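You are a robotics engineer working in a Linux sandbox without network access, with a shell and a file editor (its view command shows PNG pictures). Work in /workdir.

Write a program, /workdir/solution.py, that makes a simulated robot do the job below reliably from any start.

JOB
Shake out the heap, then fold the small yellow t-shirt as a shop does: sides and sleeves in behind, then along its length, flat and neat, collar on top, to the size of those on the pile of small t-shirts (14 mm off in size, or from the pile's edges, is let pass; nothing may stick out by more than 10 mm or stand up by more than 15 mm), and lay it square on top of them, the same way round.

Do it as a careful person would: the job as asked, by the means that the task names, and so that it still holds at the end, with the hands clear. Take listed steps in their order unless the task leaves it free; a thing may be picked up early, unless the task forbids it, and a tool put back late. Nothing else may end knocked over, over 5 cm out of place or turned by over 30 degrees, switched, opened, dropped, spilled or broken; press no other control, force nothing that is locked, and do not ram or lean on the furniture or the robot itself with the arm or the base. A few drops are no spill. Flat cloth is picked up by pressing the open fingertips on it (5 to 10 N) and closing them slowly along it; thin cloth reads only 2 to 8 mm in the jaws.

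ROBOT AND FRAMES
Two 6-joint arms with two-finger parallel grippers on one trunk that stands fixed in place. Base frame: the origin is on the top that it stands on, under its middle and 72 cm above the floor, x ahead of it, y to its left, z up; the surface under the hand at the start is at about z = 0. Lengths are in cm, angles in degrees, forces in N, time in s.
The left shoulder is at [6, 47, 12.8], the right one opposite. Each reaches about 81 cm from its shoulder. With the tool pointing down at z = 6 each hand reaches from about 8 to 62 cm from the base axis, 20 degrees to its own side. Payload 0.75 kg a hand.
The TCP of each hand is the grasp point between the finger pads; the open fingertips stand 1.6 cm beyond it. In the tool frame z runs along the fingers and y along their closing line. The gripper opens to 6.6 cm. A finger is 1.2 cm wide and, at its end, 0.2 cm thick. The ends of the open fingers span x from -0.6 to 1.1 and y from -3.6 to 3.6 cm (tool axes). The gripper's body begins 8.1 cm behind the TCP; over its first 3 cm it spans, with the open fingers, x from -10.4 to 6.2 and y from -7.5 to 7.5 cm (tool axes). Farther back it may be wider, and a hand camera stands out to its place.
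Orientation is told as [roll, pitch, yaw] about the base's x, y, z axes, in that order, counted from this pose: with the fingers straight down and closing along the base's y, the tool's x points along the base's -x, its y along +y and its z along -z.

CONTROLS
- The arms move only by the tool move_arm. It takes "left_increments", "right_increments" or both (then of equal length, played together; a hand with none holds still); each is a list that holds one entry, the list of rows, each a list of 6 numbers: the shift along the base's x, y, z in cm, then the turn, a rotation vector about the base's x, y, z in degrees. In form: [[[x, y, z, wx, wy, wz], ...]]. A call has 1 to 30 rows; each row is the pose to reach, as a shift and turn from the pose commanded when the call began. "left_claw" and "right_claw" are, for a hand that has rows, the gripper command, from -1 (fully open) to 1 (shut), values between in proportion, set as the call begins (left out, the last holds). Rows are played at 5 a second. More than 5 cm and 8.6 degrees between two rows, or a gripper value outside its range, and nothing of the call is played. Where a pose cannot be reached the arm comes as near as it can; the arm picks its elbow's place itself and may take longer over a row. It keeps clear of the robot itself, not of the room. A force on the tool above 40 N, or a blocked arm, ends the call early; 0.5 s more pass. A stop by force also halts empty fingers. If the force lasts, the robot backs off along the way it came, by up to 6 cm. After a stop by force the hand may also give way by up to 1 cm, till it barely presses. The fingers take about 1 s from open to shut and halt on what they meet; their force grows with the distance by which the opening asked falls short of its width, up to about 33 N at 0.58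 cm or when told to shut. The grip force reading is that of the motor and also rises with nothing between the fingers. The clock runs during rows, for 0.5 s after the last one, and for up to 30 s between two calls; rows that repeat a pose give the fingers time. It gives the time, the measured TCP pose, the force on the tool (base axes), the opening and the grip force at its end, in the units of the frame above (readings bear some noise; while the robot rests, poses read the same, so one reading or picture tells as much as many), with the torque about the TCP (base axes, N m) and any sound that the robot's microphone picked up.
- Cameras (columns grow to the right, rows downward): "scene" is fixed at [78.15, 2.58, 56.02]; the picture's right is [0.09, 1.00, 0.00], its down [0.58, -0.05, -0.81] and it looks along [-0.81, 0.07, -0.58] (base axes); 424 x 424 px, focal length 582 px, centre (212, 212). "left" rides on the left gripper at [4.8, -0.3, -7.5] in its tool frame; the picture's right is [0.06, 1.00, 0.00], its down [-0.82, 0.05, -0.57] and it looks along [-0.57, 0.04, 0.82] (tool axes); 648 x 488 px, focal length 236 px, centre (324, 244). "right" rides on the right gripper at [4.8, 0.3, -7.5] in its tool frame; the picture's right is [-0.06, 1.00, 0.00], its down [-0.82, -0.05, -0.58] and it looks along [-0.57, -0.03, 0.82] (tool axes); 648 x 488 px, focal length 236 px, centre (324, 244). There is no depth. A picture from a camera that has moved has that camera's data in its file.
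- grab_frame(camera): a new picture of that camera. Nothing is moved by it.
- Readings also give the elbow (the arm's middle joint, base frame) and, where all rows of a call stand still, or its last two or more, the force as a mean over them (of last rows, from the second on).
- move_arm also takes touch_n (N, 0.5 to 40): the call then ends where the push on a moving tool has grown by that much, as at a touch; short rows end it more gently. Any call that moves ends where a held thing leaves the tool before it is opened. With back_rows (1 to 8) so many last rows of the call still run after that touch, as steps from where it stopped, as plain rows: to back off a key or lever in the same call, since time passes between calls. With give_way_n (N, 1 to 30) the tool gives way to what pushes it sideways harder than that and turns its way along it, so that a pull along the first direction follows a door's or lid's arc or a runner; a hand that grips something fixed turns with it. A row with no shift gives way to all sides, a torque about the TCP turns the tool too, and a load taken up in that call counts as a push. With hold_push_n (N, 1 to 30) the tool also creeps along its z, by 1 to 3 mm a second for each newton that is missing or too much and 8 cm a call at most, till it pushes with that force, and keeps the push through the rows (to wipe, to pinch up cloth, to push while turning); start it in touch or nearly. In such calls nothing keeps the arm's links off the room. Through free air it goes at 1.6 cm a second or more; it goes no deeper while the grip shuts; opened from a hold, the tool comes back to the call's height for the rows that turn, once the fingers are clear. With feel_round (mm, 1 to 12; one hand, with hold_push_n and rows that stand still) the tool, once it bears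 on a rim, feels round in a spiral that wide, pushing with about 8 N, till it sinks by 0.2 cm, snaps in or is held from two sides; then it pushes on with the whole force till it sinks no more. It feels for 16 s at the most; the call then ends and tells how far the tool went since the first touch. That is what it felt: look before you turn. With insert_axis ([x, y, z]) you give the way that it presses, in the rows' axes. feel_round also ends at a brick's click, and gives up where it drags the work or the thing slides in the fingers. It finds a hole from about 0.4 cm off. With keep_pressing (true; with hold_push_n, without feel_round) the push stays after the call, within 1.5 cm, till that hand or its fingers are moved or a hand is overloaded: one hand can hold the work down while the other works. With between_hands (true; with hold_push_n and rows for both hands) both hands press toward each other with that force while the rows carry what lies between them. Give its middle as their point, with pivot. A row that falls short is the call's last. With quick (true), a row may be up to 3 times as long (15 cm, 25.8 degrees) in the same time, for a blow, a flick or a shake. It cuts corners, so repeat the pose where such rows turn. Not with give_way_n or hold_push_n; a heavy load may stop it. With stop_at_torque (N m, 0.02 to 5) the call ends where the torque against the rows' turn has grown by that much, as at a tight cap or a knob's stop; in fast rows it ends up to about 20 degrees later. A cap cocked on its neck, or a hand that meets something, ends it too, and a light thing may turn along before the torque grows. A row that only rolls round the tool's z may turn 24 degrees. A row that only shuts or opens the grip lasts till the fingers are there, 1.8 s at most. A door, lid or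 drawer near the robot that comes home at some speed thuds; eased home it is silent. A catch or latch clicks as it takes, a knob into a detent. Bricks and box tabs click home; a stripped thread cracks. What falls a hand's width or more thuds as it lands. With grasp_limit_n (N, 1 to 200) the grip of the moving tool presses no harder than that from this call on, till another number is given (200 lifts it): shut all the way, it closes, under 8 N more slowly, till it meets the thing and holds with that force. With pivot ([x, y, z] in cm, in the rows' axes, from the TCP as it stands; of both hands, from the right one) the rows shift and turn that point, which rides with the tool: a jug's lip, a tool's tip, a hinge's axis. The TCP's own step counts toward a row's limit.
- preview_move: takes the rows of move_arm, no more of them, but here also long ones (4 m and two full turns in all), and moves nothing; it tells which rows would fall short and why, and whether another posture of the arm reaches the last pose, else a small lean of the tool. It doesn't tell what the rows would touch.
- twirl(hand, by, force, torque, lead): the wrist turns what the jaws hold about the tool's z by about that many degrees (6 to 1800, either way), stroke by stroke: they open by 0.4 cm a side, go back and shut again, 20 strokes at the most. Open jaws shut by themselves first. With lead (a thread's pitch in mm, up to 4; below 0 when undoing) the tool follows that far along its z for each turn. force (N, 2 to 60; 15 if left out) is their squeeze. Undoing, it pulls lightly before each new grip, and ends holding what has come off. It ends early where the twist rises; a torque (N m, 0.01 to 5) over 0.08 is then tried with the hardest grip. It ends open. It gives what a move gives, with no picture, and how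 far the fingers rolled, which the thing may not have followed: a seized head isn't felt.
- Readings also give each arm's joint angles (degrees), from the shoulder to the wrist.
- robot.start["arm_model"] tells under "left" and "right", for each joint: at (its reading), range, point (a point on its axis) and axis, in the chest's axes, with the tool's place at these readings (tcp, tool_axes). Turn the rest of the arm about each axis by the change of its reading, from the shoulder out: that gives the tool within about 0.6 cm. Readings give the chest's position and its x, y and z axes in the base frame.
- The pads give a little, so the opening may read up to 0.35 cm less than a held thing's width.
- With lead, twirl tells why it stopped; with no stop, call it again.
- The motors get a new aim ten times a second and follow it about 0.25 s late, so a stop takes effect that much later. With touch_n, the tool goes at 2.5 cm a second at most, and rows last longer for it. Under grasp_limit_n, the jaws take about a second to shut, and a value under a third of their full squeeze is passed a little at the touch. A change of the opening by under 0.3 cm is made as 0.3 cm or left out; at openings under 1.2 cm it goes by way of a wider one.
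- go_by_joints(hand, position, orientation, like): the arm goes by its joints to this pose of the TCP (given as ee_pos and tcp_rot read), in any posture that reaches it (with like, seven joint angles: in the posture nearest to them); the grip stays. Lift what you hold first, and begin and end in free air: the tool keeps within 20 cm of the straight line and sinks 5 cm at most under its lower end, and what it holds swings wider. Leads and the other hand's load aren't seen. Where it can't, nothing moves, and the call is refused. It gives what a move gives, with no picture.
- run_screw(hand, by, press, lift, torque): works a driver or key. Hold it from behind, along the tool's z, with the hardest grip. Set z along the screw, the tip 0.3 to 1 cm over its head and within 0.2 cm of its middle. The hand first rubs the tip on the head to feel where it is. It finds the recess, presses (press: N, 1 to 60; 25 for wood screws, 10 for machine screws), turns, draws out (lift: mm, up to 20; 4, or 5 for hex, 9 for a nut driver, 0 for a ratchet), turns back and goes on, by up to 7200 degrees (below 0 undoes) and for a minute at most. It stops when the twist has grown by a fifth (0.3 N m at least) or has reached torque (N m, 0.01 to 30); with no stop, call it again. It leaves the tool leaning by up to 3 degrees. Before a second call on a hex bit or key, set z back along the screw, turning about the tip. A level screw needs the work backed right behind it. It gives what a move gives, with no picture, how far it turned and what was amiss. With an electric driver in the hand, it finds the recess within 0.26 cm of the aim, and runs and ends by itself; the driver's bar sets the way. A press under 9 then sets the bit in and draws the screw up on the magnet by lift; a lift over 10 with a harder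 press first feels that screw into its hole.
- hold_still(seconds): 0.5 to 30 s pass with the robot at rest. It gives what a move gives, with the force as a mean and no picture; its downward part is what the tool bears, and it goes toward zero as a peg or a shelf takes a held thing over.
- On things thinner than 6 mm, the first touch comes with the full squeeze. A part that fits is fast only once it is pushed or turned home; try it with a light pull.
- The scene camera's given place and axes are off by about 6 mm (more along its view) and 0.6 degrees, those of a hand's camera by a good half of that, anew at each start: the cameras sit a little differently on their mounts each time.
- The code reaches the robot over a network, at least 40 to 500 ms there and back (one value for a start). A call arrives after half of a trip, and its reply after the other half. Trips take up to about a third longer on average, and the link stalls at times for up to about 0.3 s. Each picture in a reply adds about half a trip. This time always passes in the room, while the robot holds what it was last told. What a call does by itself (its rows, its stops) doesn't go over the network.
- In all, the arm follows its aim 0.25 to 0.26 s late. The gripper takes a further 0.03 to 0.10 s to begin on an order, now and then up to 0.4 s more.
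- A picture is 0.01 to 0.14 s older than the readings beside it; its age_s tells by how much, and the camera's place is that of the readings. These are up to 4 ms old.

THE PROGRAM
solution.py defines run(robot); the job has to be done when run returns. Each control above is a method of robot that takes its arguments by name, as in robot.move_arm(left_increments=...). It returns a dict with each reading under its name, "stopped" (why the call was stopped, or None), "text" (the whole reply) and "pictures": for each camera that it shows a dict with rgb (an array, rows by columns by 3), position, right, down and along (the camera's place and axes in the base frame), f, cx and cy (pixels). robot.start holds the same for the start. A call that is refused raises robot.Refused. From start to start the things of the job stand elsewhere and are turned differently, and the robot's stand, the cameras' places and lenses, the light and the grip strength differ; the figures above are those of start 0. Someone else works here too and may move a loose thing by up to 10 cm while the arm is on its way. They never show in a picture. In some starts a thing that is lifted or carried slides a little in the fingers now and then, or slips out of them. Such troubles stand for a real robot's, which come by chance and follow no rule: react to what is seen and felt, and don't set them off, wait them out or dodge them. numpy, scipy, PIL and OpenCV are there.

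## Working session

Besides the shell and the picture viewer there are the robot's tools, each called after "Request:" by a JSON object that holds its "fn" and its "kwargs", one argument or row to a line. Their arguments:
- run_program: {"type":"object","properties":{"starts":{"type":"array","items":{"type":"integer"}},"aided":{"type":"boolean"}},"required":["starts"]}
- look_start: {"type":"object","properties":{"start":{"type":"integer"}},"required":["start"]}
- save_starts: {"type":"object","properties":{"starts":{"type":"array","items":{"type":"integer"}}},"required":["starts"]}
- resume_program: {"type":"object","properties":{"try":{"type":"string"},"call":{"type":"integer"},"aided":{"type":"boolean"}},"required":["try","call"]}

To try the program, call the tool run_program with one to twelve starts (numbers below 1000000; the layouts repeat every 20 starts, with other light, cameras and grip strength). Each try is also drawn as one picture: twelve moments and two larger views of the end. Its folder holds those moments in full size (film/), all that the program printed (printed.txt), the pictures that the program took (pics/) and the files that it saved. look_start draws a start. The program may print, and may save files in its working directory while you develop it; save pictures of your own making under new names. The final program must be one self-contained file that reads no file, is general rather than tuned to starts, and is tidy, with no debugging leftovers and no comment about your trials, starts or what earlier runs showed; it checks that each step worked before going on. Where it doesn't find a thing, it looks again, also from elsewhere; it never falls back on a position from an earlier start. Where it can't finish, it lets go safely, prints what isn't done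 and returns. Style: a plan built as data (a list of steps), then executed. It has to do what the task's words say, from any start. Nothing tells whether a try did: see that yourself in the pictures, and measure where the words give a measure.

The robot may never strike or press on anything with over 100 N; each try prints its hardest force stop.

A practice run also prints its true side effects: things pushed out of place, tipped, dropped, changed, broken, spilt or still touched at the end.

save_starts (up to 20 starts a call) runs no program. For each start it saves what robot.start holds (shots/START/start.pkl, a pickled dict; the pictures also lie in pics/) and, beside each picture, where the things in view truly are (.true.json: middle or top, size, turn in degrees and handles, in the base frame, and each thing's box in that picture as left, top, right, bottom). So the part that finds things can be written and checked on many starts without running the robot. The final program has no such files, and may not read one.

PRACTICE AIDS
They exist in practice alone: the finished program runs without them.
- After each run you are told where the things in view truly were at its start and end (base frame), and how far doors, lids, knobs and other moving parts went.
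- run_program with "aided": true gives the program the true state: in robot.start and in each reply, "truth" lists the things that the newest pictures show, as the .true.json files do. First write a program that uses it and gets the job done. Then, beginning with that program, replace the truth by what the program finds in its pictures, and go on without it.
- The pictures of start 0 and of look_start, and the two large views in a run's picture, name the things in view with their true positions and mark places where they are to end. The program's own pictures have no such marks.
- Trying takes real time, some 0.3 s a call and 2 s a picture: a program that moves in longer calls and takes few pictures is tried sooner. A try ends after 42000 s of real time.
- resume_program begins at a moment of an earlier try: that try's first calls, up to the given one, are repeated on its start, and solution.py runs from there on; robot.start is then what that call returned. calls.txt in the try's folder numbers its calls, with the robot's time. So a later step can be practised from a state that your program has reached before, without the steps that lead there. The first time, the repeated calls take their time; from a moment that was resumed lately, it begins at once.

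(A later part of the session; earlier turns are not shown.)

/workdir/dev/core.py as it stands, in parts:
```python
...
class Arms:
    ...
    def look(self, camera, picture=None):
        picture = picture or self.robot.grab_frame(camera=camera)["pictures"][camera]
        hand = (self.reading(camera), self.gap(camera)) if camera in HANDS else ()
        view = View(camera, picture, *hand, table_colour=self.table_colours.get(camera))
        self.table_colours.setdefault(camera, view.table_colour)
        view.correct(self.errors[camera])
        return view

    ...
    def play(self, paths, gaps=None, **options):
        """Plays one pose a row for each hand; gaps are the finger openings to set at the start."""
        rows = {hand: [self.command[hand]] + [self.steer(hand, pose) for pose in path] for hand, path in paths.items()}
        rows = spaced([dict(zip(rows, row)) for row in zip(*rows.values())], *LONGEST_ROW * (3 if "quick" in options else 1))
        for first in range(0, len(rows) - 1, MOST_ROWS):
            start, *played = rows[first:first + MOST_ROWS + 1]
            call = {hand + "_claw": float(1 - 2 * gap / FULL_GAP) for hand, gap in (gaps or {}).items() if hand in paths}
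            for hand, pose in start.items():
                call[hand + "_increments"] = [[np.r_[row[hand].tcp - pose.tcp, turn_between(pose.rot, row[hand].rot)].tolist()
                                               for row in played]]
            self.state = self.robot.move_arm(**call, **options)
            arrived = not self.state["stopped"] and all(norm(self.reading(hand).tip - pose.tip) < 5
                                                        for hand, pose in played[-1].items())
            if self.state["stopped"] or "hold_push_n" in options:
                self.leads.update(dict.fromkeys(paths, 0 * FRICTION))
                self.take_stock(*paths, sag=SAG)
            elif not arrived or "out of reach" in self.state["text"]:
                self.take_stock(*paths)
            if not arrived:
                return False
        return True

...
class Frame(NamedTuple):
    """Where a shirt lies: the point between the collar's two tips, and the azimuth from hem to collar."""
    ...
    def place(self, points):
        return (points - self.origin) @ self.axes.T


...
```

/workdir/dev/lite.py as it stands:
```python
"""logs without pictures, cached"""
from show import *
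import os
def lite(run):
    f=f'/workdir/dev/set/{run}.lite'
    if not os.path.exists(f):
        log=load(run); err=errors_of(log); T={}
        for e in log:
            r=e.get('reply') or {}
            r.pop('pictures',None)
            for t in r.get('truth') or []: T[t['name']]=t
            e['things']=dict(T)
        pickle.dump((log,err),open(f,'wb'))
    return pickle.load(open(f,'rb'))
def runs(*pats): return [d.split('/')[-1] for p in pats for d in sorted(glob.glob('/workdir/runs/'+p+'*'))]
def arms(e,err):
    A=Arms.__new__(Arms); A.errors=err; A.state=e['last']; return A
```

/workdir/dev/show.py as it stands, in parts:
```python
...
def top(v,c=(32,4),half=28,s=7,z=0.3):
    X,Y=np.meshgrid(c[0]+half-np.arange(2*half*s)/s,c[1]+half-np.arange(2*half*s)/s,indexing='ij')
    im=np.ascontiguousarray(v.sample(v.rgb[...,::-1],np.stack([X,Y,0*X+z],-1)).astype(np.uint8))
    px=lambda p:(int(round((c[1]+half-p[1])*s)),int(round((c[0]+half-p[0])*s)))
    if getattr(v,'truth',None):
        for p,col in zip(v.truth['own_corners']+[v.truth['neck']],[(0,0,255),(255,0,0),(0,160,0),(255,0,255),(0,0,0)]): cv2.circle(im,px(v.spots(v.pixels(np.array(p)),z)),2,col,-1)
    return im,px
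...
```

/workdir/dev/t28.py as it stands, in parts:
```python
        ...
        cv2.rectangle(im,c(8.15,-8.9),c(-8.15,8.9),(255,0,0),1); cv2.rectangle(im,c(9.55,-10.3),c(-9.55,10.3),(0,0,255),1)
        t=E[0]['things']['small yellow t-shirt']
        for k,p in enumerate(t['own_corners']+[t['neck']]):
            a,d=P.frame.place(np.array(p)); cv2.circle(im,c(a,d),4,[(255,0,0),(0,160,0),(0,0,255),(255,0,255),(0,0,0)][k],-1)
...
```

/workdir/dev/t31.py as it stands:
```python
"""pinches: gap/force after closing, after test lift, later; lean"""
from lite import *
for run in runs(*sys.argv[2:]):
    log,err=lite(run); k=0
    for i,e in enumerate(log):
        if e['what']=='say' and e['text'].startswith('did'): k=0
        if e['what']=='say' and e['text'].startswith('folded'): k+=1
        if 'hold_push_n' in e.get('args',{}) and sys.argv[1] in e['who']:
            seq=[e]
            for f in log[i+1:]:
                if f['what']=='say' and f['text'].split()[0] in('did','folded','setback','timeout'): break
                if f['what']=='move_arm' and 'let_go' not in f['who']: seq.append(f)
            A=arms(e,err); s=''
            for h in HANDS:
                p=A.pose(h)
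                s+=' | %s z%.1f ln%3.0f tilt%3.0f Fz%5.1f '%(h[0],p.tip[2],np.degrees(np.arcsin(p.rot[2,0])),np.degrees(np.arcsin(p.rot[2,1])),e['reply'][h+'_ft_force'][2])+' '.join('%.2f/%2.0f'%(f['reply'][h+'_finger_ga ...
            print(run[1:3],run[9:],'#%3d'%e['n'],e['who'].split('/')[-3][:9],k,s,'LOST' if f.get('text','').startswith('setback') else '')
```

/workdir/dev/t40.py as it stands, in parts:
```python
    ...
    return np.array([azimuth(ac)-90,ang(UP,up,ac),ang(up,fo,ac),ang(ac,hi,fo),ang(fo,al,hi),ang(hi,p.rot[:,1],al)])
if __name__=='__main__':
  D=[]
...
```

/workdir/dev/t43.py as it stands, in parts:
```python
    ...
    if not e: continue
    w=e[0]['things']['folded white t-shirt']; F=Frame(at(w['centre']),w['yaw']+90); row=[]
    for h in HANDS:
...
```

View /workdir/view/a.jpg

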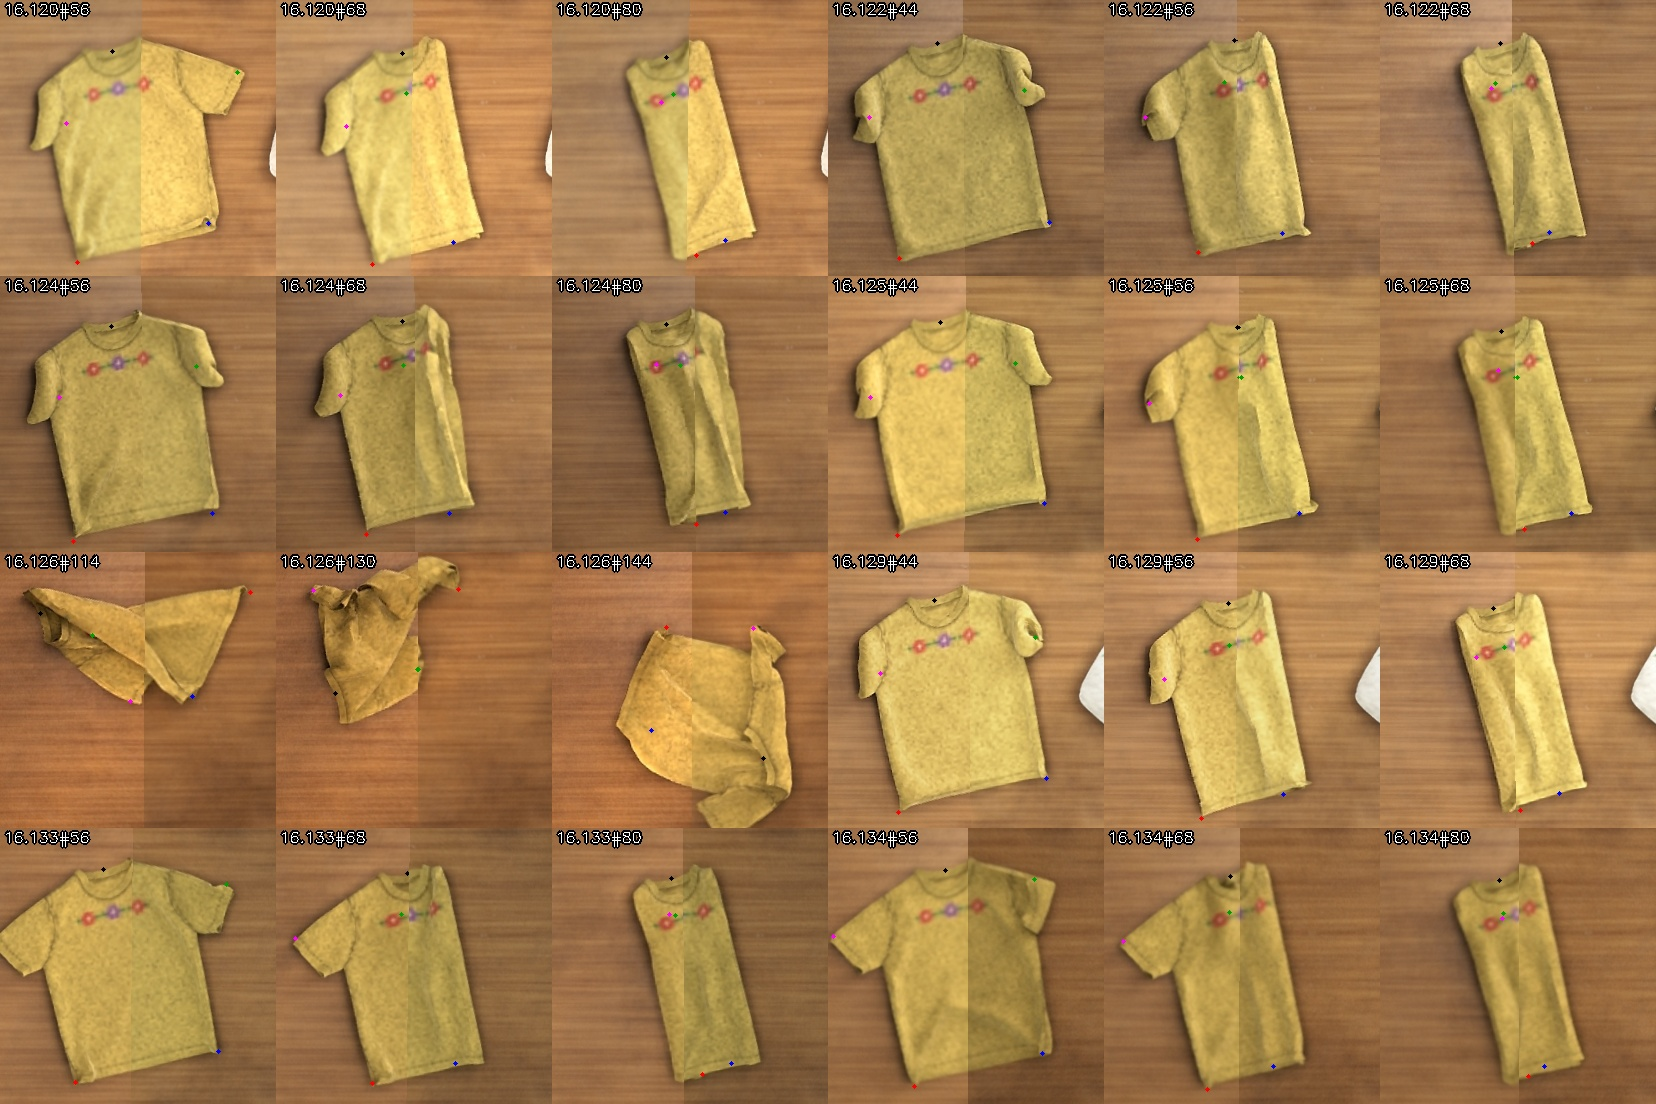

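```bash
cd /workdir/dev; export OMP_NUM_THREADS=1; cat > t51.py <<'EOF'
"""true shoulder/fold widths after letting go and after each later touch"""
from lite import *
def quad(T):
    t=T['small yellow t-shirt']; w=T['folded white t-shirt']; F=Frame(at(w['centre']),w['yaw']+90)
    C=F.place(np.array([at(c) for c in t['corners']])); top=C[C[:,1]<0]; bot=C[C[:,1]>0]
    if len(top)!=2: return 'odd'
    H=F.place(np.array(t['own_corners']+[t['neck']]))
    return 'sh %4.1f %5.1f (%4.1f) fold %4.1f %5.1f (%4.1f) y %4.1f hem %4.1f %4.1f tips %4.1f %4.1f neck %4.1f %5.1f top %.1f'%(top[:,0].max(),top[:,0].min(),np.ptp(top[:,0]),bot[:,0].max(),bot[:,0].min(),np.ptp(bot[:,0]),bot[:,1].mean(),*H[:4,0],*H[4],t['top_z'])
if __name__=='__main__':
  for run in runs(*sys.argv[1:]):
    log,err=lite(run); S=lambda k:[e['text'] for e in log if e['what']=='say' and e['text'].startswith(k)]
    if not S('pinched'): continue
    print(run,S('variant')[0][8:] if S('variant') else '',S('edges')[-1][S('edges')[-1].index('[['):],S('pinched')[0][8:21])
    last=None
    for e in log:
        if e['what'] in('move_arm','grab_frame') and any(k in e['who'] for k in('pile/let_go','pat','tidy','square','report')):
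            q=quad(e['things'])
            if q!=last and 'return' not in e['who']: print('   #%3d %-22s'%(e['n'],e['who'][:22]),q)
            last=q
EOF
python3 t51.py 014 015 016
```

```text
014_start80 (2, 0.8, {-1: (6.9, 6.2), 1: (7.1, 5.9)}) [[-7.7, -7.8, -7.6, -8.0, -8.0], [7.7, 7.6, 7.7, 7.5, 7.8]] 2.8 [0.64, 0.64] 
   #106 fold_onto_pile/let_go  sh  8.9  -8.7 (17.6) fold  7.5  -6.7 (14.1) y  8.5 hem  4.5 -4.4 tips -1.2  0.2 neck -0.2  -8.8 top 7.7
   #128 report/measure_stack/p sh  8.5  -8.7 (17.2) fold  7.3  -6.7 (14.1) y  8.5 hem  4.3 -4.4 tips -1.3  0.1 neck -0.2  -8.9 top 7.7
014_start83 (2, 0.8, {-1: (7.1, 5.6), 1: (7.3, 5.3)}) [[-7.6, -7.6, -7.6, -7.3, -7.0], [8.0, 7.7, 7.3, 7.1, 6.9]] 2.9 [0.58, 0.58] 
   #113 fold_onto_pile/let_go  sh 10.5  -8.6 (19.1) fold  7.3  -5.9 (13.2) y  8.2 hem  3.8 -2.2 tips  1.0  1.9 neck  1.8  -8.6 top 7.8
   #135 report/measure_stack/p sh  8.7  -8.6 (17.3) fold  7.3  -5.8 (13.2) y  8.2 hem  3.8 -2.3 tips  1.0  1.8 neck  1.8  -8.7 top 7.8
014_start84 (2, 2.0, {-1: (6.9, 6.2), 1: (7.1, 5.9)}) [[-7.7, -7.5, -7.7, -8.4, -10.5], [8.0, 7.7, 7.5, 7.6, 8.5]] 3.0 [0.62, 0.7] {
   #113 fold_onto_pile/let_go  sh  8.4  -8.1 (16.6) fold  7.5  -6.7 (14.2) y  8.8 hem  9.3 -7.8 tips -1.1  0.1 neck  1.6  -6.8 top 7.9
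   #135 report/measure_stack/p sh  7.9  -8.0 (16.0) fold  6.9  -7.0 (14.0) y  9.1 hem  9.3 -7.8 tips -1.2  0.1 neck  1.7  -6.4 top 7.8
014_start85 (2, 2.0, {-1: (7.1, 5.6), 1: (7.3, 5.3)}) [[-7.7, -7.6, -7.5, -7.3, -7.1], [8.0, 7.7, 7.3, 7.1, 7.2]] 2.5 [0.68, 0.68] 
   #101 fold_onto_pile/let_go  sh  9.7  -7.7 (17.4) fold  7.1  -6.8 (14.0) y  9.0 hem  5.7 -2.2 tips  3.1 -1.4 neck  0.7  -7.8 top 7.2
   #123 report/measure_stack/p sh 10.0  -7.4 (17.4) fold  7.0  -7.0 (14.0) y  9.1 hem  5.6 -2.2 tips  3.0 -1.3 neck  0.9  -7.6 top 7.3
014_start89 (7, 0.8, {-1: (6.9, 6.2), 1: (7.1, 5.9)}) [[-7.9, -7.8, -7.6, -7.5, -7.8], [7.9, 7.8, 7.6, 7.4, 7.6]] 2.9 [0.78, 0.66] 
   # 94 fold_onto_pile/let_go  sh  9.5  -7.2 (16.7) fold  6.8  -6.9 (13.7) y  8.1 hem  3.8 -1.8 tips  0.7  0.4 neck -0.1  -8.3 top 7.6
   #116 report/measure_stack/p sh  7.4  -7.3 (14.7) fold  6.8  -7.0 (13.8) y  8.2 hem  3.7 -1.8 tips  0.8  0.5 neck -0.1  -8.3 top 7.6
014_start91 (7, 0.8, {-1: (7.1, 5.6), 1: (7.3, 5.3)}) [[-7.9, -7.6, -7.5, -7.3, -7.3], [7.6, 7.5, 7.5, 7.4, 7.5]] 2.7 [0.67, 0.67] 
   #103 fold_onto_pile/let_go  sh  8.9  -8.2 (17.1) fold  6.9  -5.8 (12.7) y  8.5 hem  5.2 -2.9 tips  1.9 -1.0 neck  0.9  -8.5 top 7.9
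   #125 report/measure_stack/p sh  8.8  -8.1 (16.9) fold  7.0  -5.8 (12.8) y  8.4 hem  5.2 -2.8 tips  1.8 -0.9 neck  1.1  -8.7 top 7.9
014_start92 (7, 2.0, {-1: (6.9, 6.2), 1: (7.1, 5.9)}) [[-8.3, -8.0, -7.8, -7.7, -7.5], [8.2, 8.2, 8.0, 8.2, 8.7]] 2.6 [0.65, 0.49] 
   #113 fold_onto_pile/let_go  sh  8.4  -9.3 (17.8) fold  8.1  -6.2 (14.3) y  8.2 hem  6.1 -5.0 tips  1.9  0.2 neck -0.9  -9.0 top 7.5
   #135 report/measure_stack/p sh  7.7  -9.4 (17.1) fold  7.6  -6.3 (13.9) y  8.6 hem  6.1 -5.1 tips  1.8  0.3 neck -0.9  -8.8 top 7.8
014_start93 (7, 2.0, {-1: (7.1, 5.6), 1: (7.3, 5.3)}) [[-8.0, -7.8, -7.4, -7.2, -7.2], [8.0, 7.6, 7.5, 7.6, 7.7]] 2.6 [0.55, 0.7] {
   #106 fold_onto_pile/let_go  sh  8.7  -8.7 (17.4) fold  6.9  -6.8 (13.7) y  8.1 hem  3.6 -5.0 tips -1.9  0.8 neck -0.4  -8.8 top 7.4
   #128 report/measure_stack/p sh  8.5  -8.8 (17.3) fold  6.9  -6.7 (13.7) y  8.1 hem  3.4 -5.0 tips -2.1  0.7 neck -0.7  -8.8 top 7.4
014_start94 (12, 0.8, {-1: (6.9, 6.2), 1: (7.1, 5.9)}) [[-7.8, -7.7, -7.6, -7.8, -7.8], [7.7, 7.7, 7.5, 7.6, 8.0]] 2.6 [0.64, 0.61] 
   #106 fold_onto_pile/let_go  sh  8.9  -7.7 (16.6) fold  8.2  -5.9 (14.1) y  8.6 hem  3.2 -4.7 tips  0.9  1.8 neck  1.7  -8.6 top 8.0
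   #128 report/measure_stack/p sh  8.9  -7.6 (16.5) fold  7.9  -6.0 (13.9) y  8.7 hem  3.2 -4.8 tips  0.8  1.9 neck  1.8  -8.7 top 7.9
014_start95 (12, 0.8, {-1: (7.1, 5.6), 1: (7.3, 5.3)}) [[-7.8, -8.6, -8.2, -8.3, -8.4], [7.9, 7.7, 7.4, 7.1, 7.1]] 3.0 [0.6, 0.66] {
   #106 fold_onto_pile/let_go  sh  9.4  -6.4 (15.8) fold  8.0  -6.2 (14.1) y  8.4 hem  3.3 -5.0 tips -1.7  0.4 neck  0.7  -8.7 top 7.8
   #128 report/measure_stack/p sh  8.9  -6.3 (15.2) fold  7.7  -6.3 (14.0) y  8.6 hem  3.4 -5.0 tips -1.7  0.4 neck  0.8  -8.6 top 7.7
014_start96 (12, 2.0, {-1: (6.9, 6.2), 1: (7.1, 5.9)}) [[-8.1, -7.8, -7.8, -7.8, -7.6], [7.9, 7.9, 7.8, 8.0, 8.2]] 2.9 [0.69, 0.66] 
   #119 fold_onto_pile/let_go  sh  8.2  -8.8 (17.0) fold  7.0  -7.4 (14.4) y  8.6 hem  8.4 -3.6 tips -0.8  1.4 neck  0.1  -8.1 top 7.8
   #141 report/measure_stack/p sh  7.8  -8.9 (16.7) fold  7.0  -7.2 (14.2) y  8.7 hem  8.2 -3.9 tips -1.0  1.3 neck -0.1  -8.3 top 7.8
014_start99 (12, 2.0, {-1: (7.1, 5.6), 1: (7.3, 5.3)}) [[-8.0, -8.0, -7.7, -7.4, -7.1], [8.0, 7.9, 7.8, 7.7, 7.8]] 2.8 [0.8, 0.64] {
   #101 fold_onto_pile/let_go  sh  9.5  -8.0 (17.5) fold  7.2  -7.7 (14.9) y  8.5 hem  3.6 -1.6 tips -0.6  2.1 neck -0.4  -7.8 top 7.7
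   #123 report/measure_stack/p sh  8.2  -7.7 (15.9) fold  6.9  -7.9 (14.7) y  8.7 hem  3.8 -1.5 tips -0.4  2.3 neck -0.1  -7.7 top 7.6
015_start103 (12, 0.4, {-1: (6.7, 6.2), 1: (6.7, 5.9)}) [[-7.3, -7.4, -7.3, -7.4, -7.7], [7.1, 7.2, 7.3, 7.5, 8.0]] 2.6 [0.69, 0.58] 
   #112 fold_onto_pile/let_go  sh  8.0  -7.9 (15.9) fold  6.2  -6.5 (12.7) y  8.1 hem  5.8 -3.2 tips  1.0 -2.6 neck -0.4  -8.8 top 8.3
015_start104 (12, 1.4, {-1: (6.9, 6.2), 1: (7.1, 5.9)}) [[-7.2, -7.4, -7.5, -7.6, -7.6], [7.5, 7.4, 7.4, 7.7, 8.0]] 2.6 [0.64, 0.72] 
   #119 fold_onto_pile/let_go  sh  9.7  -7.9 (17.7) fold  7.5  -6.9 (14.4) y  7.7 hem  7.4 -1.9 tips  0.8  0.1 neck -0.8  -9.2 top 7.5
015_start105 (12, 1.4, {-1: (6.7, 6.2), 1: (6.7, 5.9)}) [[-7.5, -7.5, -7.4, -7.2, -7.6], [7.5, 7.5, 7.2, 7.7, 8.4]] 2.9 [0.59, 0.64] 
   #107 fold_onto_pile/let_go  sh  7.3  -8.6 (15.9) fold  6.5  -7.4 (13.9) y  7.9 hem  5.3 -4.9 tips  3.2  4.4 neck -2.1  -8.8 top 7.8
   #136 pat/report/measure_sta sh  7.3  -8.5 (15.8) fold  6.4  -7.5 (13.9) y  8.0 hem  5.3 -5.0 tips  3.2  4.4 neck -2.1  -8.8 top 7.8
   #149 pat/go                 sh  7.0  -8.2 (15.2) fold  6.3  -7.6 (14.0) y  7.9 hem  5.3 -5.0 tips  3.2  4.2 neck -2.3  -9.2 top 7.6
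   #151 pat/go                 sh  6.9  -8.1 (15.0) fold  6.4  -7.6 (14.0) y  7.9 hem  5.3 -4.9 tips  3.2  4.2 neck -2.4  -9.1 top 7.5
   #153 pat/go                 sh  6.8  -8.2 (15.1) fold  6.4  -7.6 (14.0) y  7.9 hem  5.3 -4.9 tips  3.2  4.2 neck -2.4  -9.0 top 7.4
015_start109 (17, 0.4, {-1: (6.9, 6.2), 1: (7.1, 5.9)}) [[-7.6, -7.8, -7.6, -7.5, -7.4], [7.8, 7.6, 7.7, 8.3, 8.8]] 3.1 [0.7, 0.39] {
   #100 fold_onto_pile/let_go  sh  7.3  -9.0 (16.3) fold  6.5  -6.8 (13.3) y  8.9 hem  4.7 -4.4 tips -0.2  1.3 neck  0.2  -8.8 top 7.9
   #122 pat/report/measure_sta sh  7.3  -9.0 (16.3) fold  6.6  -7.4 (14.0) y  8.6 hem  4.7 -4.4 tips -0.2  1.4 neck  0.2  -8.8 top 7.9
   #135 pat/go                 sh  7.3  -9.1 (16.4) fold  6.6  -7.6 (14.1) y  8.6 hem  4.7 -4.6 tips -0.1  1.1 neck  0.2  -8.8 top 7.6
   #137 pat/go                 sh  7.3  -9.0 (16.3) fold  6.6  -7.6 (14.1) y  8.6 hem  4.7 -4.5 tips -0.0  1.1 neck  0.2  -8.9 top 7.6
   #139 pat/go                 sh  7.2  -9.1 (16.3) fold  6.5  -7.7 (14.2) y  8.5 hem  4.7 -4.5 tips -0.1  1.0 neck  0.2  -8.9 top 7.6
015_start111 (17, 0.4, {-1: (6.7, 6.2), 1: (6.7, 5.9)}) [[-7.7, -7.6, -7.4, -7.3, -7.7], [7.5, 7.5, 7.3, 7.1, 7.3]] 3.0 [0.66, 0.59] 
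   #100 fold_onto_pile/let_go  sh  7.3  -7.5 (14.8) fold  6.6  -6.9 (13.5) y  7.9 hem  2.2 -2.1 tips -1.1  1.8 neck -0.3  -9.0 top 8.0
   #122 pat/report/measure_sta sh  7.6  -7.3 (14.8) fold  6.6  -7.0 (13.6) y  7.9 hem  2.3 -2.1 tips -1.0  1.9 neck -0.1  -9.1 top 7.9
   #135 pat/go                 sh  7.5  -7.5 (15.0) fold  7.0  -7.1 (14.1) y  7.6 hem  2.3 -2.2 tips -1.0  1.8 neck -0.2  -9.2 top 7.7
   #137 pat/go                 sh  7.4  -7.5 (14.9) fold  7.0  -7.1 (14.1) y  7.7 hem  2.3 -2.2 tips -1.0  1.8 neck -0.2  -9.2 top 7.6
   #139 pat/go                 sh  7.4  -7.5 (14.9) fold  7.1  -7.0 (14.1) y  7.7 hem  2.2 -2.2 tips -1.0  1.8 neck -0.2  -9.3 top 7.5
015_start112 (17, 1.4, {-1: (6.9, 6.2), 1: (7.1, 5.9)}) [[-8.0, -8.1, -8.1, -8.2, -8.4], [8.2, 8.0, 7.9, 7.8, 7.9]] 2.5 [0.7, 0.77] {
   #130 fold_onto_pile/let_go  sh  9.0  -7.5 (16.4) fold  7.2  -7.5 (14.6) y  8.1 hem  3.9 -3.1 tips -2.0  0.9 neck  0.8  -9.0 top 7.5
015_start113 (17, 1.4, {-1: (6.7, 6.2), 1: (6.7, 5.9)}) [[-7.6, -7.5, -7.5, -7.5, -7.7], [7.4, 7.2, 7.3, 7.6, 8.0]] 2.8 [0.66, 0.59] 
   #112 fold_onto_pile/let_go  sh  7.8  -6.2 (14.0) fold  6.4  -7.0 (13.4) y  8.2 hem  4.8 -1.7 tips  1.6 -1.9 neck -0.5  -9.0 top 8.1
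   #134 pat/report/measure_sta sh  7.7  -6.2 (13.9) fold  6.6  -6.9 (13.5) y  8.2 hem  4.6 -1.7 tips  1.6 -1.9 neck -0.6  -9.2 top 8.1
   #147 pat/go                 sh  8.0  -7.0 (15.0) fold  7.2  -6.9 (14.1) y  7.8 hem  4.6 -1.7 tips  1.8 -1.5 neck -0.7  -9.0 top 7.4
   #149 pat/go                 sh  7.7  -7.2 (14.9) fold  7.1  -7.0 (14.1) y  7.9 hem  4.5 -1.8 tips  1.6 -1.5 neck -0.9  -8.9 top 7.2
   #151 pat/go                 sh  7.4  -7.4 (14.8) fold  7.1  -7.0 (14.1) y  7.9 hem  4.5 -1.9 tips  1.6 -1.5 neck -1.2  -8.8 top 7.2
015_start114 (22, 0.4, {-1: (6.9, 6.2), 1: (7.1, 5.9)}) [[-8.4, -8.3, -7.8, -7.6, -7.5], [7.9, 8.1, 8.0, 8.3, 8.8]] 2.9 [0.67, 0.6] {
   #112 fold_onto_pile/let_go  sh  7.4  -9.0 (16.4) fold  6.5  -6.7 (13.2) y  8.3 hem  4.0 -1.7 tips  1.0 -2.0 neck  0.8  -8.5 top 8.3
   #134 pat/report/measure_sta sh  7.1  -9.1 (16.3) fold  6.5  -6.7 (13.2) y  8.3 hem  3.8 -1.9 tips  0.8 -2.2 neck  0.6  -8.6 top 8.3
   #147 pat/go                 sh  7.2  -9.3 (16.5) fold  6.3  -6.8 (13.2) y  8.5 hem  3.9 -1.9 tips  1.0 -2.4 neck  0.5  -8.6 top 7.8
015_start115 (22, 0.4, {-1: (6.7, 6.2), 1: (6.7, 5.9)}) [[-7.9, -9.5, -7.5, -7.4, -7.5], [7.6, 7.5, 7.1, 7.2, 7.4]] 2.5 [0.59, 0.64] 
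   #119 fold_onto_pile/let_go  sh  8.1  -8.0 (16.1) fold  6.9  -6.0 (12.9) y  7.9 hem  3.1 -1.1 tips -3.0  1.4 neck  0.0  -9.0 top 8.1
   #148 pat/report/measure_sta sh  8.2  -7.8 (16.0) fold  6.7  -6.2 (12.9) y  7.8 hem  3.1 -1.1 tips -3.0  1.4 neck  0.2  -9.1 top 8.1
015_start116 (22, 1.4, {-1: (6.9, 6.2), 1: (7.1, 5.9)}) [[-7.3, -7.1, -7.1, -7.3, -7.7], [7.5, 7.4, 7.0, 7.1, 7.4]] 2.7 [0.62, 0.64] 
   #112 fold_onto_pile/let_go  sh  6.8  -7.6 (14.4) fold  5.6  -7.4 (13.0) y  7.9 hem  5.2 -0.9 tips  2.6 -0.3 neck -1.9  -9.0 top 8.1
   #134 pat/report/measure_sta sh  6.9  -7.5 (14.3) fold  5.6  -7.4 (13.0) y  7.9 hem  5.2 -1.0 tips  2.5 -0.2 neck -1.9  -9.1 top 8.1
   #147 pat/go                 sh  6.8  -7.9 (14.7) fold  5.6  -7.5 (13.1) y  7.8 hem  5.3 -1.2 tips  2.6 -0.5 neck -2.1  -9.3 top 7.6
   #149 pat/go                 sh  6.8  -7.9 (14.7) fold  5.6  -7.5 (13.1) y  7.8 hem  5.3 -1.4 tips  2.6 -0.5 neck -2.2  -9.2 top 7.4
   #151 pat/go                 sh  6.7  -7.8 (14.5) fold  5.6  -7.4 (13.0) y  8.0 hem  5.3 -1.5 tips  2.6 -0.6 neck -2.2  -9.2 top 7.4
015_start119 (22, 1.4, {-1: (6.7, 6.2), 1: (6.7, 5.9)}) [[-8.1, -8.0, -7.7, -7.6, -7.6], [7.6, 7.5, 7.5, 7.4, 8.0]] 3.5 [0.57, 0.42] 
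   #107 fold_onto_pile/let_go  sh  8.0  -8.9 (17.0) fold  6.5  -7.4 (14.0) y  8.0 hem  1.8 -5.3 tips -2.5  1.3 neck  0.9  -8.8 top 8.1
   #136 pat/report/measure_sta sh  8.2  -8.9 (17.0) fold  6.6  -7.6 (14.2) y  8.0 hem  1.8 -5.3 tips -2.4  1.3 neck  1.0  -8.8 top 8.0
   #149 pat/go                 sh  7.9  -8.4 (16.3) fold  6.6  -7.8 (14.4) y  8.0 hem  1.9 -5.2 tips -2.5  2.0 neck  0.7  -8.9 top 7.7
   #151 pat/go                 sh  7.7  -8.5 (16.2) fold  6.6  -7.8 (14.4) y  7.9 hem  1.8 -5.2 tips -2.5  1.8 neck  0.6  -9.0 top 7.7
   #153 pat/go                 sh  7.7  -8.5 (16.2) fold  6.6  -7.7 (14.4) y  8.0 hem  1.8 -5.2 tips -2.5  1.8 neck  0.6  -8.9 top 7.5
016_start120 0.7 1.4 A [[-7.5, -7.4, -7.5, -7.4, -7.3], [7.7, 7.6, 7.2, 7.4, 7.9]] 2.7 [0.47, 0.68] 
   #105 fold_onto_pile/let_go  sh  6.9  -9.7 (16.6) fold  6.6  -6.5 (13.2) y  8.6 hem  4.3 -3.8 tips  0.9  2.3 neck -1.5  -8.4 top 7.5
   #110 pat_flat/go            sh  6.8  -9.8 (16.7) fold  6.6  -6.6 (13.2) y  8.7 hem  4.3 -3.9 tips  0.8  2.3 neck -1.7  -8.6 top 7.4
   #111 pat_flat/go            sh  6.8  -9.8 (16.7) fold  6.6  -6.7 (13.3) y  8.9 hem  4.3 -3.9 tips  0.8  2.3 neck -1.6  -8.6 top 7.0
   #133 report/measure_stack/p sh  6.8  -9.9 (16.7) fold  6.6  -6.6 (13.2) y  8.9 hem  4.3 -4.0 tips  0.8  2.2 neck -1.6  -8.5 top 7.0
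016_start121 0.7 1.4 A [[-7.7, -7.3, -7.3, -7.5, -7.5], [7.6, 7.5, 7.2, 7.3, 7.7]] 2.6 [0.63, 0.67] 
   #127 fold_onto_pile/let_go  sh  7.7  -8.0 (15.7) fold  5.8  -7.2 (13.0) y  8.3 hem  3.8 -3.4 tips -0.7  1.3 neck  0.1  -8.5 top 7.9
   #132 pat_flat/go            sh  8.4  -8.1 (16.5) fold  5.8  -7.2 (13.0) y  8.3 hem  3.7 -3.6 tips -0.9  1.3 neck  0.2  -9.0 top 7.7
   #133 pat_flat/go            sh  8.5  -8.1 (16.6) fold  5.8  -7.1 (12.9) y  8.6 hem  3.7 -3.6 tips -0.9  1.3 neck  0.2  -9.0 top 7.1
016_start122 1.3 1.4 A [[-7.6, -7.7, -7.6, -7.4, -7.3], [8.1, 8.0, 7.5, 7.2, 7.2]] 3.3 [0.74, 0.42] 
   # 93 fold_onto_pile/let_go  sh  9.0  -8.8 (17.8) fold  6.9  -6.9 (13.8) y  8.3 hem  2.7 -4.6 tips -0.9  0.9 neck  1.0  -9.0 top 7.9
   # 98 pat_flat/go            sh  9.2  -8.8 (18.0) fold  7.0  -6.9 (13.9) y  8.3 hem  2.7 -4.7 tips -1.0  1.0 neck  1.0  -9.0 top 7.8
   # 99 pat_flat/go            sh  9.3  -8.8 (18.1) fold  7.1  -7.0 (14.1) y  8.4 hem  2.7 -4.7 tips -1.0  1.0 neck  1.0  -9.0 top 7.4
   #121 report/measure_stack/p sh  9.0  -8.8 (17.9) fold  6.9  -7.1 (14.0) y  8.4 hem  2.6 -4.8 tips -1.1  0.9 neck  1.0  -9.0 top 7.4
016_start123 1.3 1.4 A [[-7.4, -7.4, -7.4, -7.3, -7.4], [7.8, 7.6, 7.1, 7.5, 7.6]] 3.0 [0.65, 0.62] 
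   #105 fold_onto_pile/let_go  sh  8.6  -7.9 (16.5) fold  6.5  -7.4 (13.9) y  8.0 hem  5.3 -0.7 tips  1.1  2.3 neck -0.3  -8.6 top 7.7
   #110 pat_flat/go            sh  8.5  -8.2 (16.8) fold  6.6  -7.4 (14.0) y  8.0 hem  5.5 -0.8 tips  1.2  2.5 neck -0.5  -9.0 top 7.1
   #111 pat_flat/go            sh  8.5  -8.1 (16.7) fold  6.6  -7.4 (14.0) y  8.0 hem  5.5 -0.8 tips  1.2  2.5 neck -0.5  -9.0 top 7.1
   #133 report/measure_stack/p sh  8.4  -8.1 (16.5) fold  6.5  -7.6 (14.1) y  8.1 hem  5.5 -0.8 tips  1.1  2.5 neck -0.4  -9.0 top 7.1
016_start124 0.7 2.2 A [[-9.1, -8.7, -8.2, -7.4, -7.4], [8.3, 8.1, 7.6, 7.3, 7.4]] 2.8 [0.4, 0.32] {
   #105 fold_onto_pile/let_go  sh  9.6  -9.3 (18.9) fold  7.6  -7.8 (15.3) y  7.9 hem  4.2 -5.8 tips -3.6  3.2 neck  1.4  -9.7 top 7.7
   #110 pat_flat/go            sh  9.6  -9.4 (19.0) fold  7.6  -7.8 (15.3) y  7.9 hem  4.2 -5.9 tips -3.5  3.2 neck  1.4  -9.8 top 7.4
   #111 pat_flat/go            sh  9.6  -9.4 (18.9) fold  7.7  -7.7 (15.4) y  7.9 hem  4.2 -5.9 tips -3.5  3.2 neck  1.4  -9.8 top 7.4
   #133 report/measure_stack/p sh  8.6  -9.4 (18.0) fold  7.3  -8.0 (15.2) y  8.0 hem  4.2 -6.0 tips -3.6  3.1 neck  1.3  -9.8 top 7.3
016_start125 0.7 2.2 A [[-7.9, -7.8, -7.7, -7.6, -7.8], [8.0, 7.9, 7.8, 8.2, 8.8]] 3.1 [0.64, 0.7] {
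   #100 fold_onto_pile/let_go  sh  9.4  -8.3 (17.6) fold  7.3  -7.7 (15.0) y  8.2 hem  5.8 -4.7 tips -1.4  1.3 neck -1.8  -9.0 top 7.5
   #105 pat_flat/go            sh  9.5  -8.2 (17.7) fold  7.3  -7.7 (15.0) y  8.2 hem  5.8 -4.6 tips -1.3  1.3 neck -1.7  -9.3 top 7.2
   #106 pat_flat/go            sh  9.5  -8.2 (17.7) fold  7.2  -7.7 (14.9) y  8.3 hem  5.8 -4.6 tips -1.3  1.3 neck -1.7  -9.3 top 7.2
   #128 report/measure_stack/p sh  9.7  -8.2 (17.8) fold  7.0  -8.0 (15.0) y  8.4 hem  6.0 -4.6 tips -1.3  1.4 neck -1.6  -9.2 top 7.2
016_start129 1.3 2.2 A [[-8.1, -7.9, -7.7, -7.6, -8.1], [7.9, 7.9, 7.6, 7.4, 7.5]] 2.9 [0.7, 0.67] {
   # 93 fold_onto_pile/let_go  sh  9.4  -9.2 (18.6) fold  7.5  -7.3 (14.7) y  8.3 hem  5.2 -2.4 tips -0.2  2.6 neck  0.0  -8.3 top 7.6
   # 98 pat_flat/go            sh  9.2  -9.5 (18.7) fold  7.5  -7.3 (14.7) y  8.3 hem  5.4 -2.7 tips  0.8  2.8 neck -0.1  -8.5 top 7.2
   # 99 pat_flat/go            sh  9.2  -9.5 (18.7) fold  7.5  -7.3 (14.8) y  8.4 hem  5.4 -2.7 tips  0.8  2.8 neck -0.1  -8.5 top 7.1
   #121 report/measure_stack/p sh  9.0  -9.6 (18.6) fold  7.5  -7.4 (14.9) y  8.4 hem  5.3 -2.7 tips  0.7  2.7 neck -0.2  -8.6 top 7.2
016_start132 1.3 1.4 B [[-7.6, -7.5, -7.5, -7.4, -7.6], [7.7, 7.5, 7.4, 7.2, 7.2]] 2.6 [0.66, 0.69] 
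   #105 fold_onto_pile/let_go  sh  7.5  -8.7 (16.2) fold  6.7  -7.1 (13.8) y  7.8 hem  3.5 -1.7 tips  0.2 -0.2 neck -0.6  -9.0 top 8.2
   #110 pat_flat/go            sh  7.6  -9.0 (16.6) fold  6.7  -7.1 (13.8) y  7.8 hem  3.7 -1.8 tips  0.2 -0.2 neck -0.6  -9.2 top 7.5
   #111 pat_flat/go            sh  7.7  -9.0 (16.6) fold  6.7  -7.1 (13.9) y  7.9 hem  3.7 -1.8 tips  0.2 -0.2 neck -0.5  -9.2 top 7.5
   #133 report/measure_stack/p sh  7.4  -9.2 (16.6) fold  6.3  -7.5 (13.8) y  7.9 hem  3.4 -2.0 tips -0.0 -0.6 neck -0.8  -9.2 top 7.4
016_start133 0.7 2.2 B [[-7.8, -7.8, -7.7, -7.6, -7.4], [8.1, 7.7, 7.6, 7.7, 8.1]] 2.9 [0.42, 0.72] 
   #105 fold_onto_pile/let_go  sh  9.9 -10.0 (19.9) fold  6.2  -7.9 (14.1) y  8.5 hem  5.7 -4.8 tips  0.4  1.6 neck -1.1  -8.5 top 7.4
   #110 pat_flat/go            sh  9.9  -9.5 (19.4) fold  6.2  -7.9 (14.1) y  8.6 hem  5.8 -5.0 tips  0.3  1.5 neck -1.1  -8.7 top 7.3
   #133 report/measure_stack/p sh  9.6  -9.5 (19.1) fold  6.0  -8.0 (14.0) y  8.8 hem  5.7 -5.1 tips  0.1  1.5 neck -1.3  -8.8 top 7.4
016_start134 1.3 2.2 B [[-7.9, -7.8, -7.6, -7.3, -7.3], [8.4, 7.9, 7.4, 7.2, 7.1]] 2.7 [0.63, 0.61] 
   #105 fold_onto_pile/let_go  sh  9.5  -7.5 (17.0) fold  7.0  -7.3 (14.3) y  8.5 hem  4.7 -2.3 tips  2.6  0.8 neck -0.2  -8.1 top 7.5
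   #110 pat_flat/go            sh  9.6  -7.8 (17.4) fold  7.0  -7.3 (14.3) y  8.5 hem  4.7 -2.3 tips  2.6  0.6 neck -0.3  -8.4 top 7.5
   #111 pat_flat/go            sh  9.6  -7.8 (17.4) fold  7.0  -7.3 (14.3) y  8.5 hem  4.7 -2.3 tips  2.6  0.6 neck -0.3  -8.4 top 7.4
   #133 report/measure_stack/p sh  9.2  -7.9 (17.1) fold  6.6  -7.7 (14.3) y  8.5 hem  4.5 -2.5 tips  2.4  0.4 neck -0.6  -8.4 top 7.4
```

```bash
cd /workdir/dev; export OMP_NUM_THREADS=1; python3 t31.py fold_onto 014 015 016 | cut -c1-150; cat t48.py; python3 t48.py 016_start126 016_start127 016_start121
```

```text
14 80 # 96 fold_onto 2  | l z0.7 ln 21 tilt  0 Fz 12.2 0.68/20 0.64/19 0.64/19 | r z0.6 ln-21 tilt  0 Fz 12.7 0.64/21 0.64/21 0.64/21 
14 83 #103 fold_onto 2  | l z0.8 ln 21 tilt  0 Fz 11.5 0.61/26 0.58/25 0.58/26 | r z0.4 ln-21 tilt  0 Fz 10.5 0.58/25 0.58/24 0.58/24 
14 84 #103 fold_onto 2  | l z0.7 ln 21 tilt  0 Fz 14.2 0.65/19 0.62/18 0.62/18 | r z0.5 ln-21 tilt  0 Fz 12.0 0.70/18 0.70/18 0.70/18 
14 85 # 91 fold_onto 2  | l z0.8 ln 21 tilt  0 Fz 10.4 0.69/28 0.68/28 0.68/27 | r z0.6 ln-21 tilt  1 Fz 11.0 0.70/ 9 0.68/ 8 0.68/ 8 
14 89 # 84 fold_onto 2  | l z0.7 ln 21 tilt  0 Fz 11.9 0.82/ 8 0.78/ 7 0.78/ 7 | r z0.5 ln-21 tilt  1 Fz 10.7 0.66/23 0.66/23 0.66/23 
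14 91 # 93 fold_onto 2  | l z0.8 ln 22 tilt  0 Fz 11.3 0.70/25 0.67/24 0.67/24 | r z0.4 ln-21 tilt  0 Fz 11.4 0.70/ 9 0.67/ 8 0.64/ 8 
14 92 #103 fold_onto 2  | l z0.8 ln 21 tilt  0 Fz 12.3 0.72/10 0.65/ 8 0.65/ 8 | r z0.2 ln-21 tilt  1 Fz 11.9 0.61/15 0.49/33 0.49/33 
14 93 # 96 fold_onto 2  | l z0.7 ln 21 tilt  0 Fz 10.2 0.59/15 0.55/24 0.55/24 | r z0.5 ln-21 tilt  0 Fz 11.6 0.70/17 0.70/16 0.70/16 
14 94 # 96 fold_onto 2  | l z0.8 ln 21 tilt  0 Fz 11.5 0.68/26 0.64/25 0.64/25 | r z0.3 ln-21 tilt  1 Fz 11.3 0.65/14 0.61/13 0.61/12 
14 95 # 96 fold_onto 2  | l z0.7 ln 21 tilt  0 Fz 11.7 0.60/26 0.60/25 0.60/25 | r z0.6 ln-21 tilt  0 Fz 10.6 0.66/17 0.66/17 0.63/16 
14 96 #109 fold_onto 2  | l z0.8 ln 21 tilt  0 Fz 11.2 0.75/10 0.69/ 8 0.67/ 8 | r z0.6 ln-21 tilt  0 Fz 11.7 0.67/12 0.66/12 0.66/11 
14 99 # 91 fold_onto 2  | l z0.7 ln 21 tilt  0 Fz 11.8 0.80/11 0.80/11 0.80/10 | r z0.6 ln-21 tilt  0 Fz 10.6 0.64/22 0.64/22 0.64/22 
15 103 # 96 fold_onto 2  | l z0.7 ln 21 tilt  0 Fz 10.6 0.75/ 8 0.69/ 6 0.69/ 5 | r z0.3 ln-21 tilt  1 Fz 10.8 0.59/26 0.58/25 0.58/25 
15 104 #103 fold_onto 2  | l z0.7 ln 21 tilt  0 Fz 11.0 0.68/13 0.64/11 0.64/11 | r z0.6 ln-21 tilt  0 Fz 11.0 0.72/10 0.72/ 9 0.72/ 8 
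15 105 # 91 fold_onto 2  | l z0.7 ln 21 tilt -0 Fz 11.3 0.59/21 0.59/20 0.59/21 | r z0.5 ln-21 tilt  1 Fz 12.4 0.67/17 0.64/16 0.64/17 
15 109 # 84 fold_onto 2  | l z0.8 ln 21 tilt  0 Fz 11.1 0.72/13 0.70/12 0.70/12 | r z0.4 ln-21 tilt  0 Fz 11.1 0.39/25 0.39/25 0.38/26 
15 111 # 84 fold_onto 2  | l z0.8 ln 21 tilt  0 Fz 12.2 0.66/20 0.66/20 0.63/20 | r z0.4 ln-21 tilt  1 Fz 11.5 0.63/16 0.59/15 0.59/16 
15 112 #114 fold_onto 2  | l z0.7 ln 21 tilt  0 Fz 12.1 0.70/26 0.70/25 0.67/26 | r z0.2 ln-21 tilt  0 Fz 11.6 0.79/ 8 0.77/ 8 0.77/ 7 
15 113 # 96 fold_onto 2  | l z0.6 ln 21 tilt  0 Fz 12.9 0.73/10 0.66/ 8 0.66/ 9 | r z0.5 ln-21 tilt  0 Fz 11.8 0.63/21 0.59/21 0.59/21 
15 114 # 96 fold_onto 2  | l z0.7 ln 21 tilt  0 Fz 12.4 0.75/15 0.67/12 0.67/12 | r z0.4 ln-21 tilt  1 Fz 11.4 0.64/12 0.60/11 0.60/12 
15 115 #103 fold_onto 2  | l z0.7 ln 21 tilt  0 Fz 11.5 0.61/24 0.59/23 0.59/23 | r z0.7 ln-21 tilt  0 Fz 12.4 0.69/ 8 0.64/ 6 0.64/ 6 
15 116 # 96 fold_onto 2  | l z0.7 ln 21 tilt  0 Fz 13.4 0.64/27 0.62/26 0.62/27 | r z0.4 ln-21 tilt  1 Fz 12.0 0.66/19 0.64/18 0.64/19 
15 119 # 91 fold_onto 2  | l z0.6 ln 21 tilt  0 Fz 12.3 0.59/20 0.57/20 0.55/20 | r z0.5 ln-21 tilt  0 Fz 11.8 0.44/27 0.42/27 0.42/26 
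16 120 # 96 fold_onto 2  | l z0.5 ln 21 tilt  0 Fz 13.3 0.72/ 4 0.47/33 0.47/33 | r z0.6 ln-21 tilt  0 Fz 10.5 0.72/ 8 0.68/ 7 0.68/ 7 
16 121 #118 fold_onto 2  | l z0.5 ln 21 tilt -0 Fz 11.3 0.63/15 0.63/15 0.61/16 | r z0.4 ln-21 tilt  0 Fz 11.7 0.73/ 8 0.67/ 6 0.65/ 6 
16 122 # 84 fold_onto 2  | l z1.0 ln 31 tilt  1 Fz 12.1 0.77/18 0.74/17 0.74/17 | r z0.2 ln -1 tilt  0 Fz 11.8 0.74/ 4 0.42/33 0.42/33 
16 123 # 96 fold_onto 2  | l z0.8 ln 21 tilt  0 Fz 10.4 0.70/17 0.65/16 0.65/15 | r z0.3 ln-21 tilt  1 Fz 11.2 0.62/16 0.62/16 0.62/15 
16 124 # 96 fold_onto 2  | l z0.8 ln 31 tilt  1 Fz 10.6 0.42/33 0.40/32 0.38/32 | r z0.6 ln 21 tilt -1 Fz 12.3 0.34/33 0.32/33 0.32/33 
16 125 # 91 fold_onto 2  | l z0.7 ln 21 tilt -0 Fz 12.9 0.67/ 9 0.64/ 7 0.62/ 7 | r z0.4 ln-11 tilt  1 Fz 11.4 0.73/11 0.70/10 0.70/10 
16 129 # 84 fold_onto 2  | l z0.7 ln 21 tilt  0 Fz 11.8 0.70/19 0.70/18 0.70/18 | r z0.6 ln-21 tilt  1 Fz 10.9 0.67/17 0.67/16 0.67/16 
16 132 # 96 fold_onto 2  | l z0.7 ln 21 tilt -0 Fz 12.9 0.69/11 0.66/10 0.66/ 9 | r z0.1 ln-21 tilt  0 Fz 12.3 0.73/11 0.69/ 9 0.69/10 
16 133 # 96 fold_onto 2  | l z0.5 ln 21 tilt  0 Fz 13.0 0.42/33 0.42/33 0.42/33 | r z0.5 ln-11 tilt  1 Fz 11.5 0.80/ 7 0.72/ 6 0.72/ 5 
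16 134 # 96 fold_onto 2  | l z0.8 ln 21 tilt  0 Fz 11.6 0.65/26 0.63/26 0.63/26 | r z0.5 ln-21 tilt  1 Fz 10.8 0.61/20 0.61/20 0.61/20 
"""all shake-out surveys of some runs"""
from show import *
ims=[];labs=[]
for pat in sys.argv[1:]:
  for name,n,who,E,err,said in groups(pat):
    if 'survey' in who and 'shake_out' in who:
        ims.append(draw(Cloth([view_of(e,err) for e in E]),None,(29,7),26,6,True)); labs.append(f'{name}#{n}')
mont(ims,'/workdir/view/a.jpg',6,300,labs)
```

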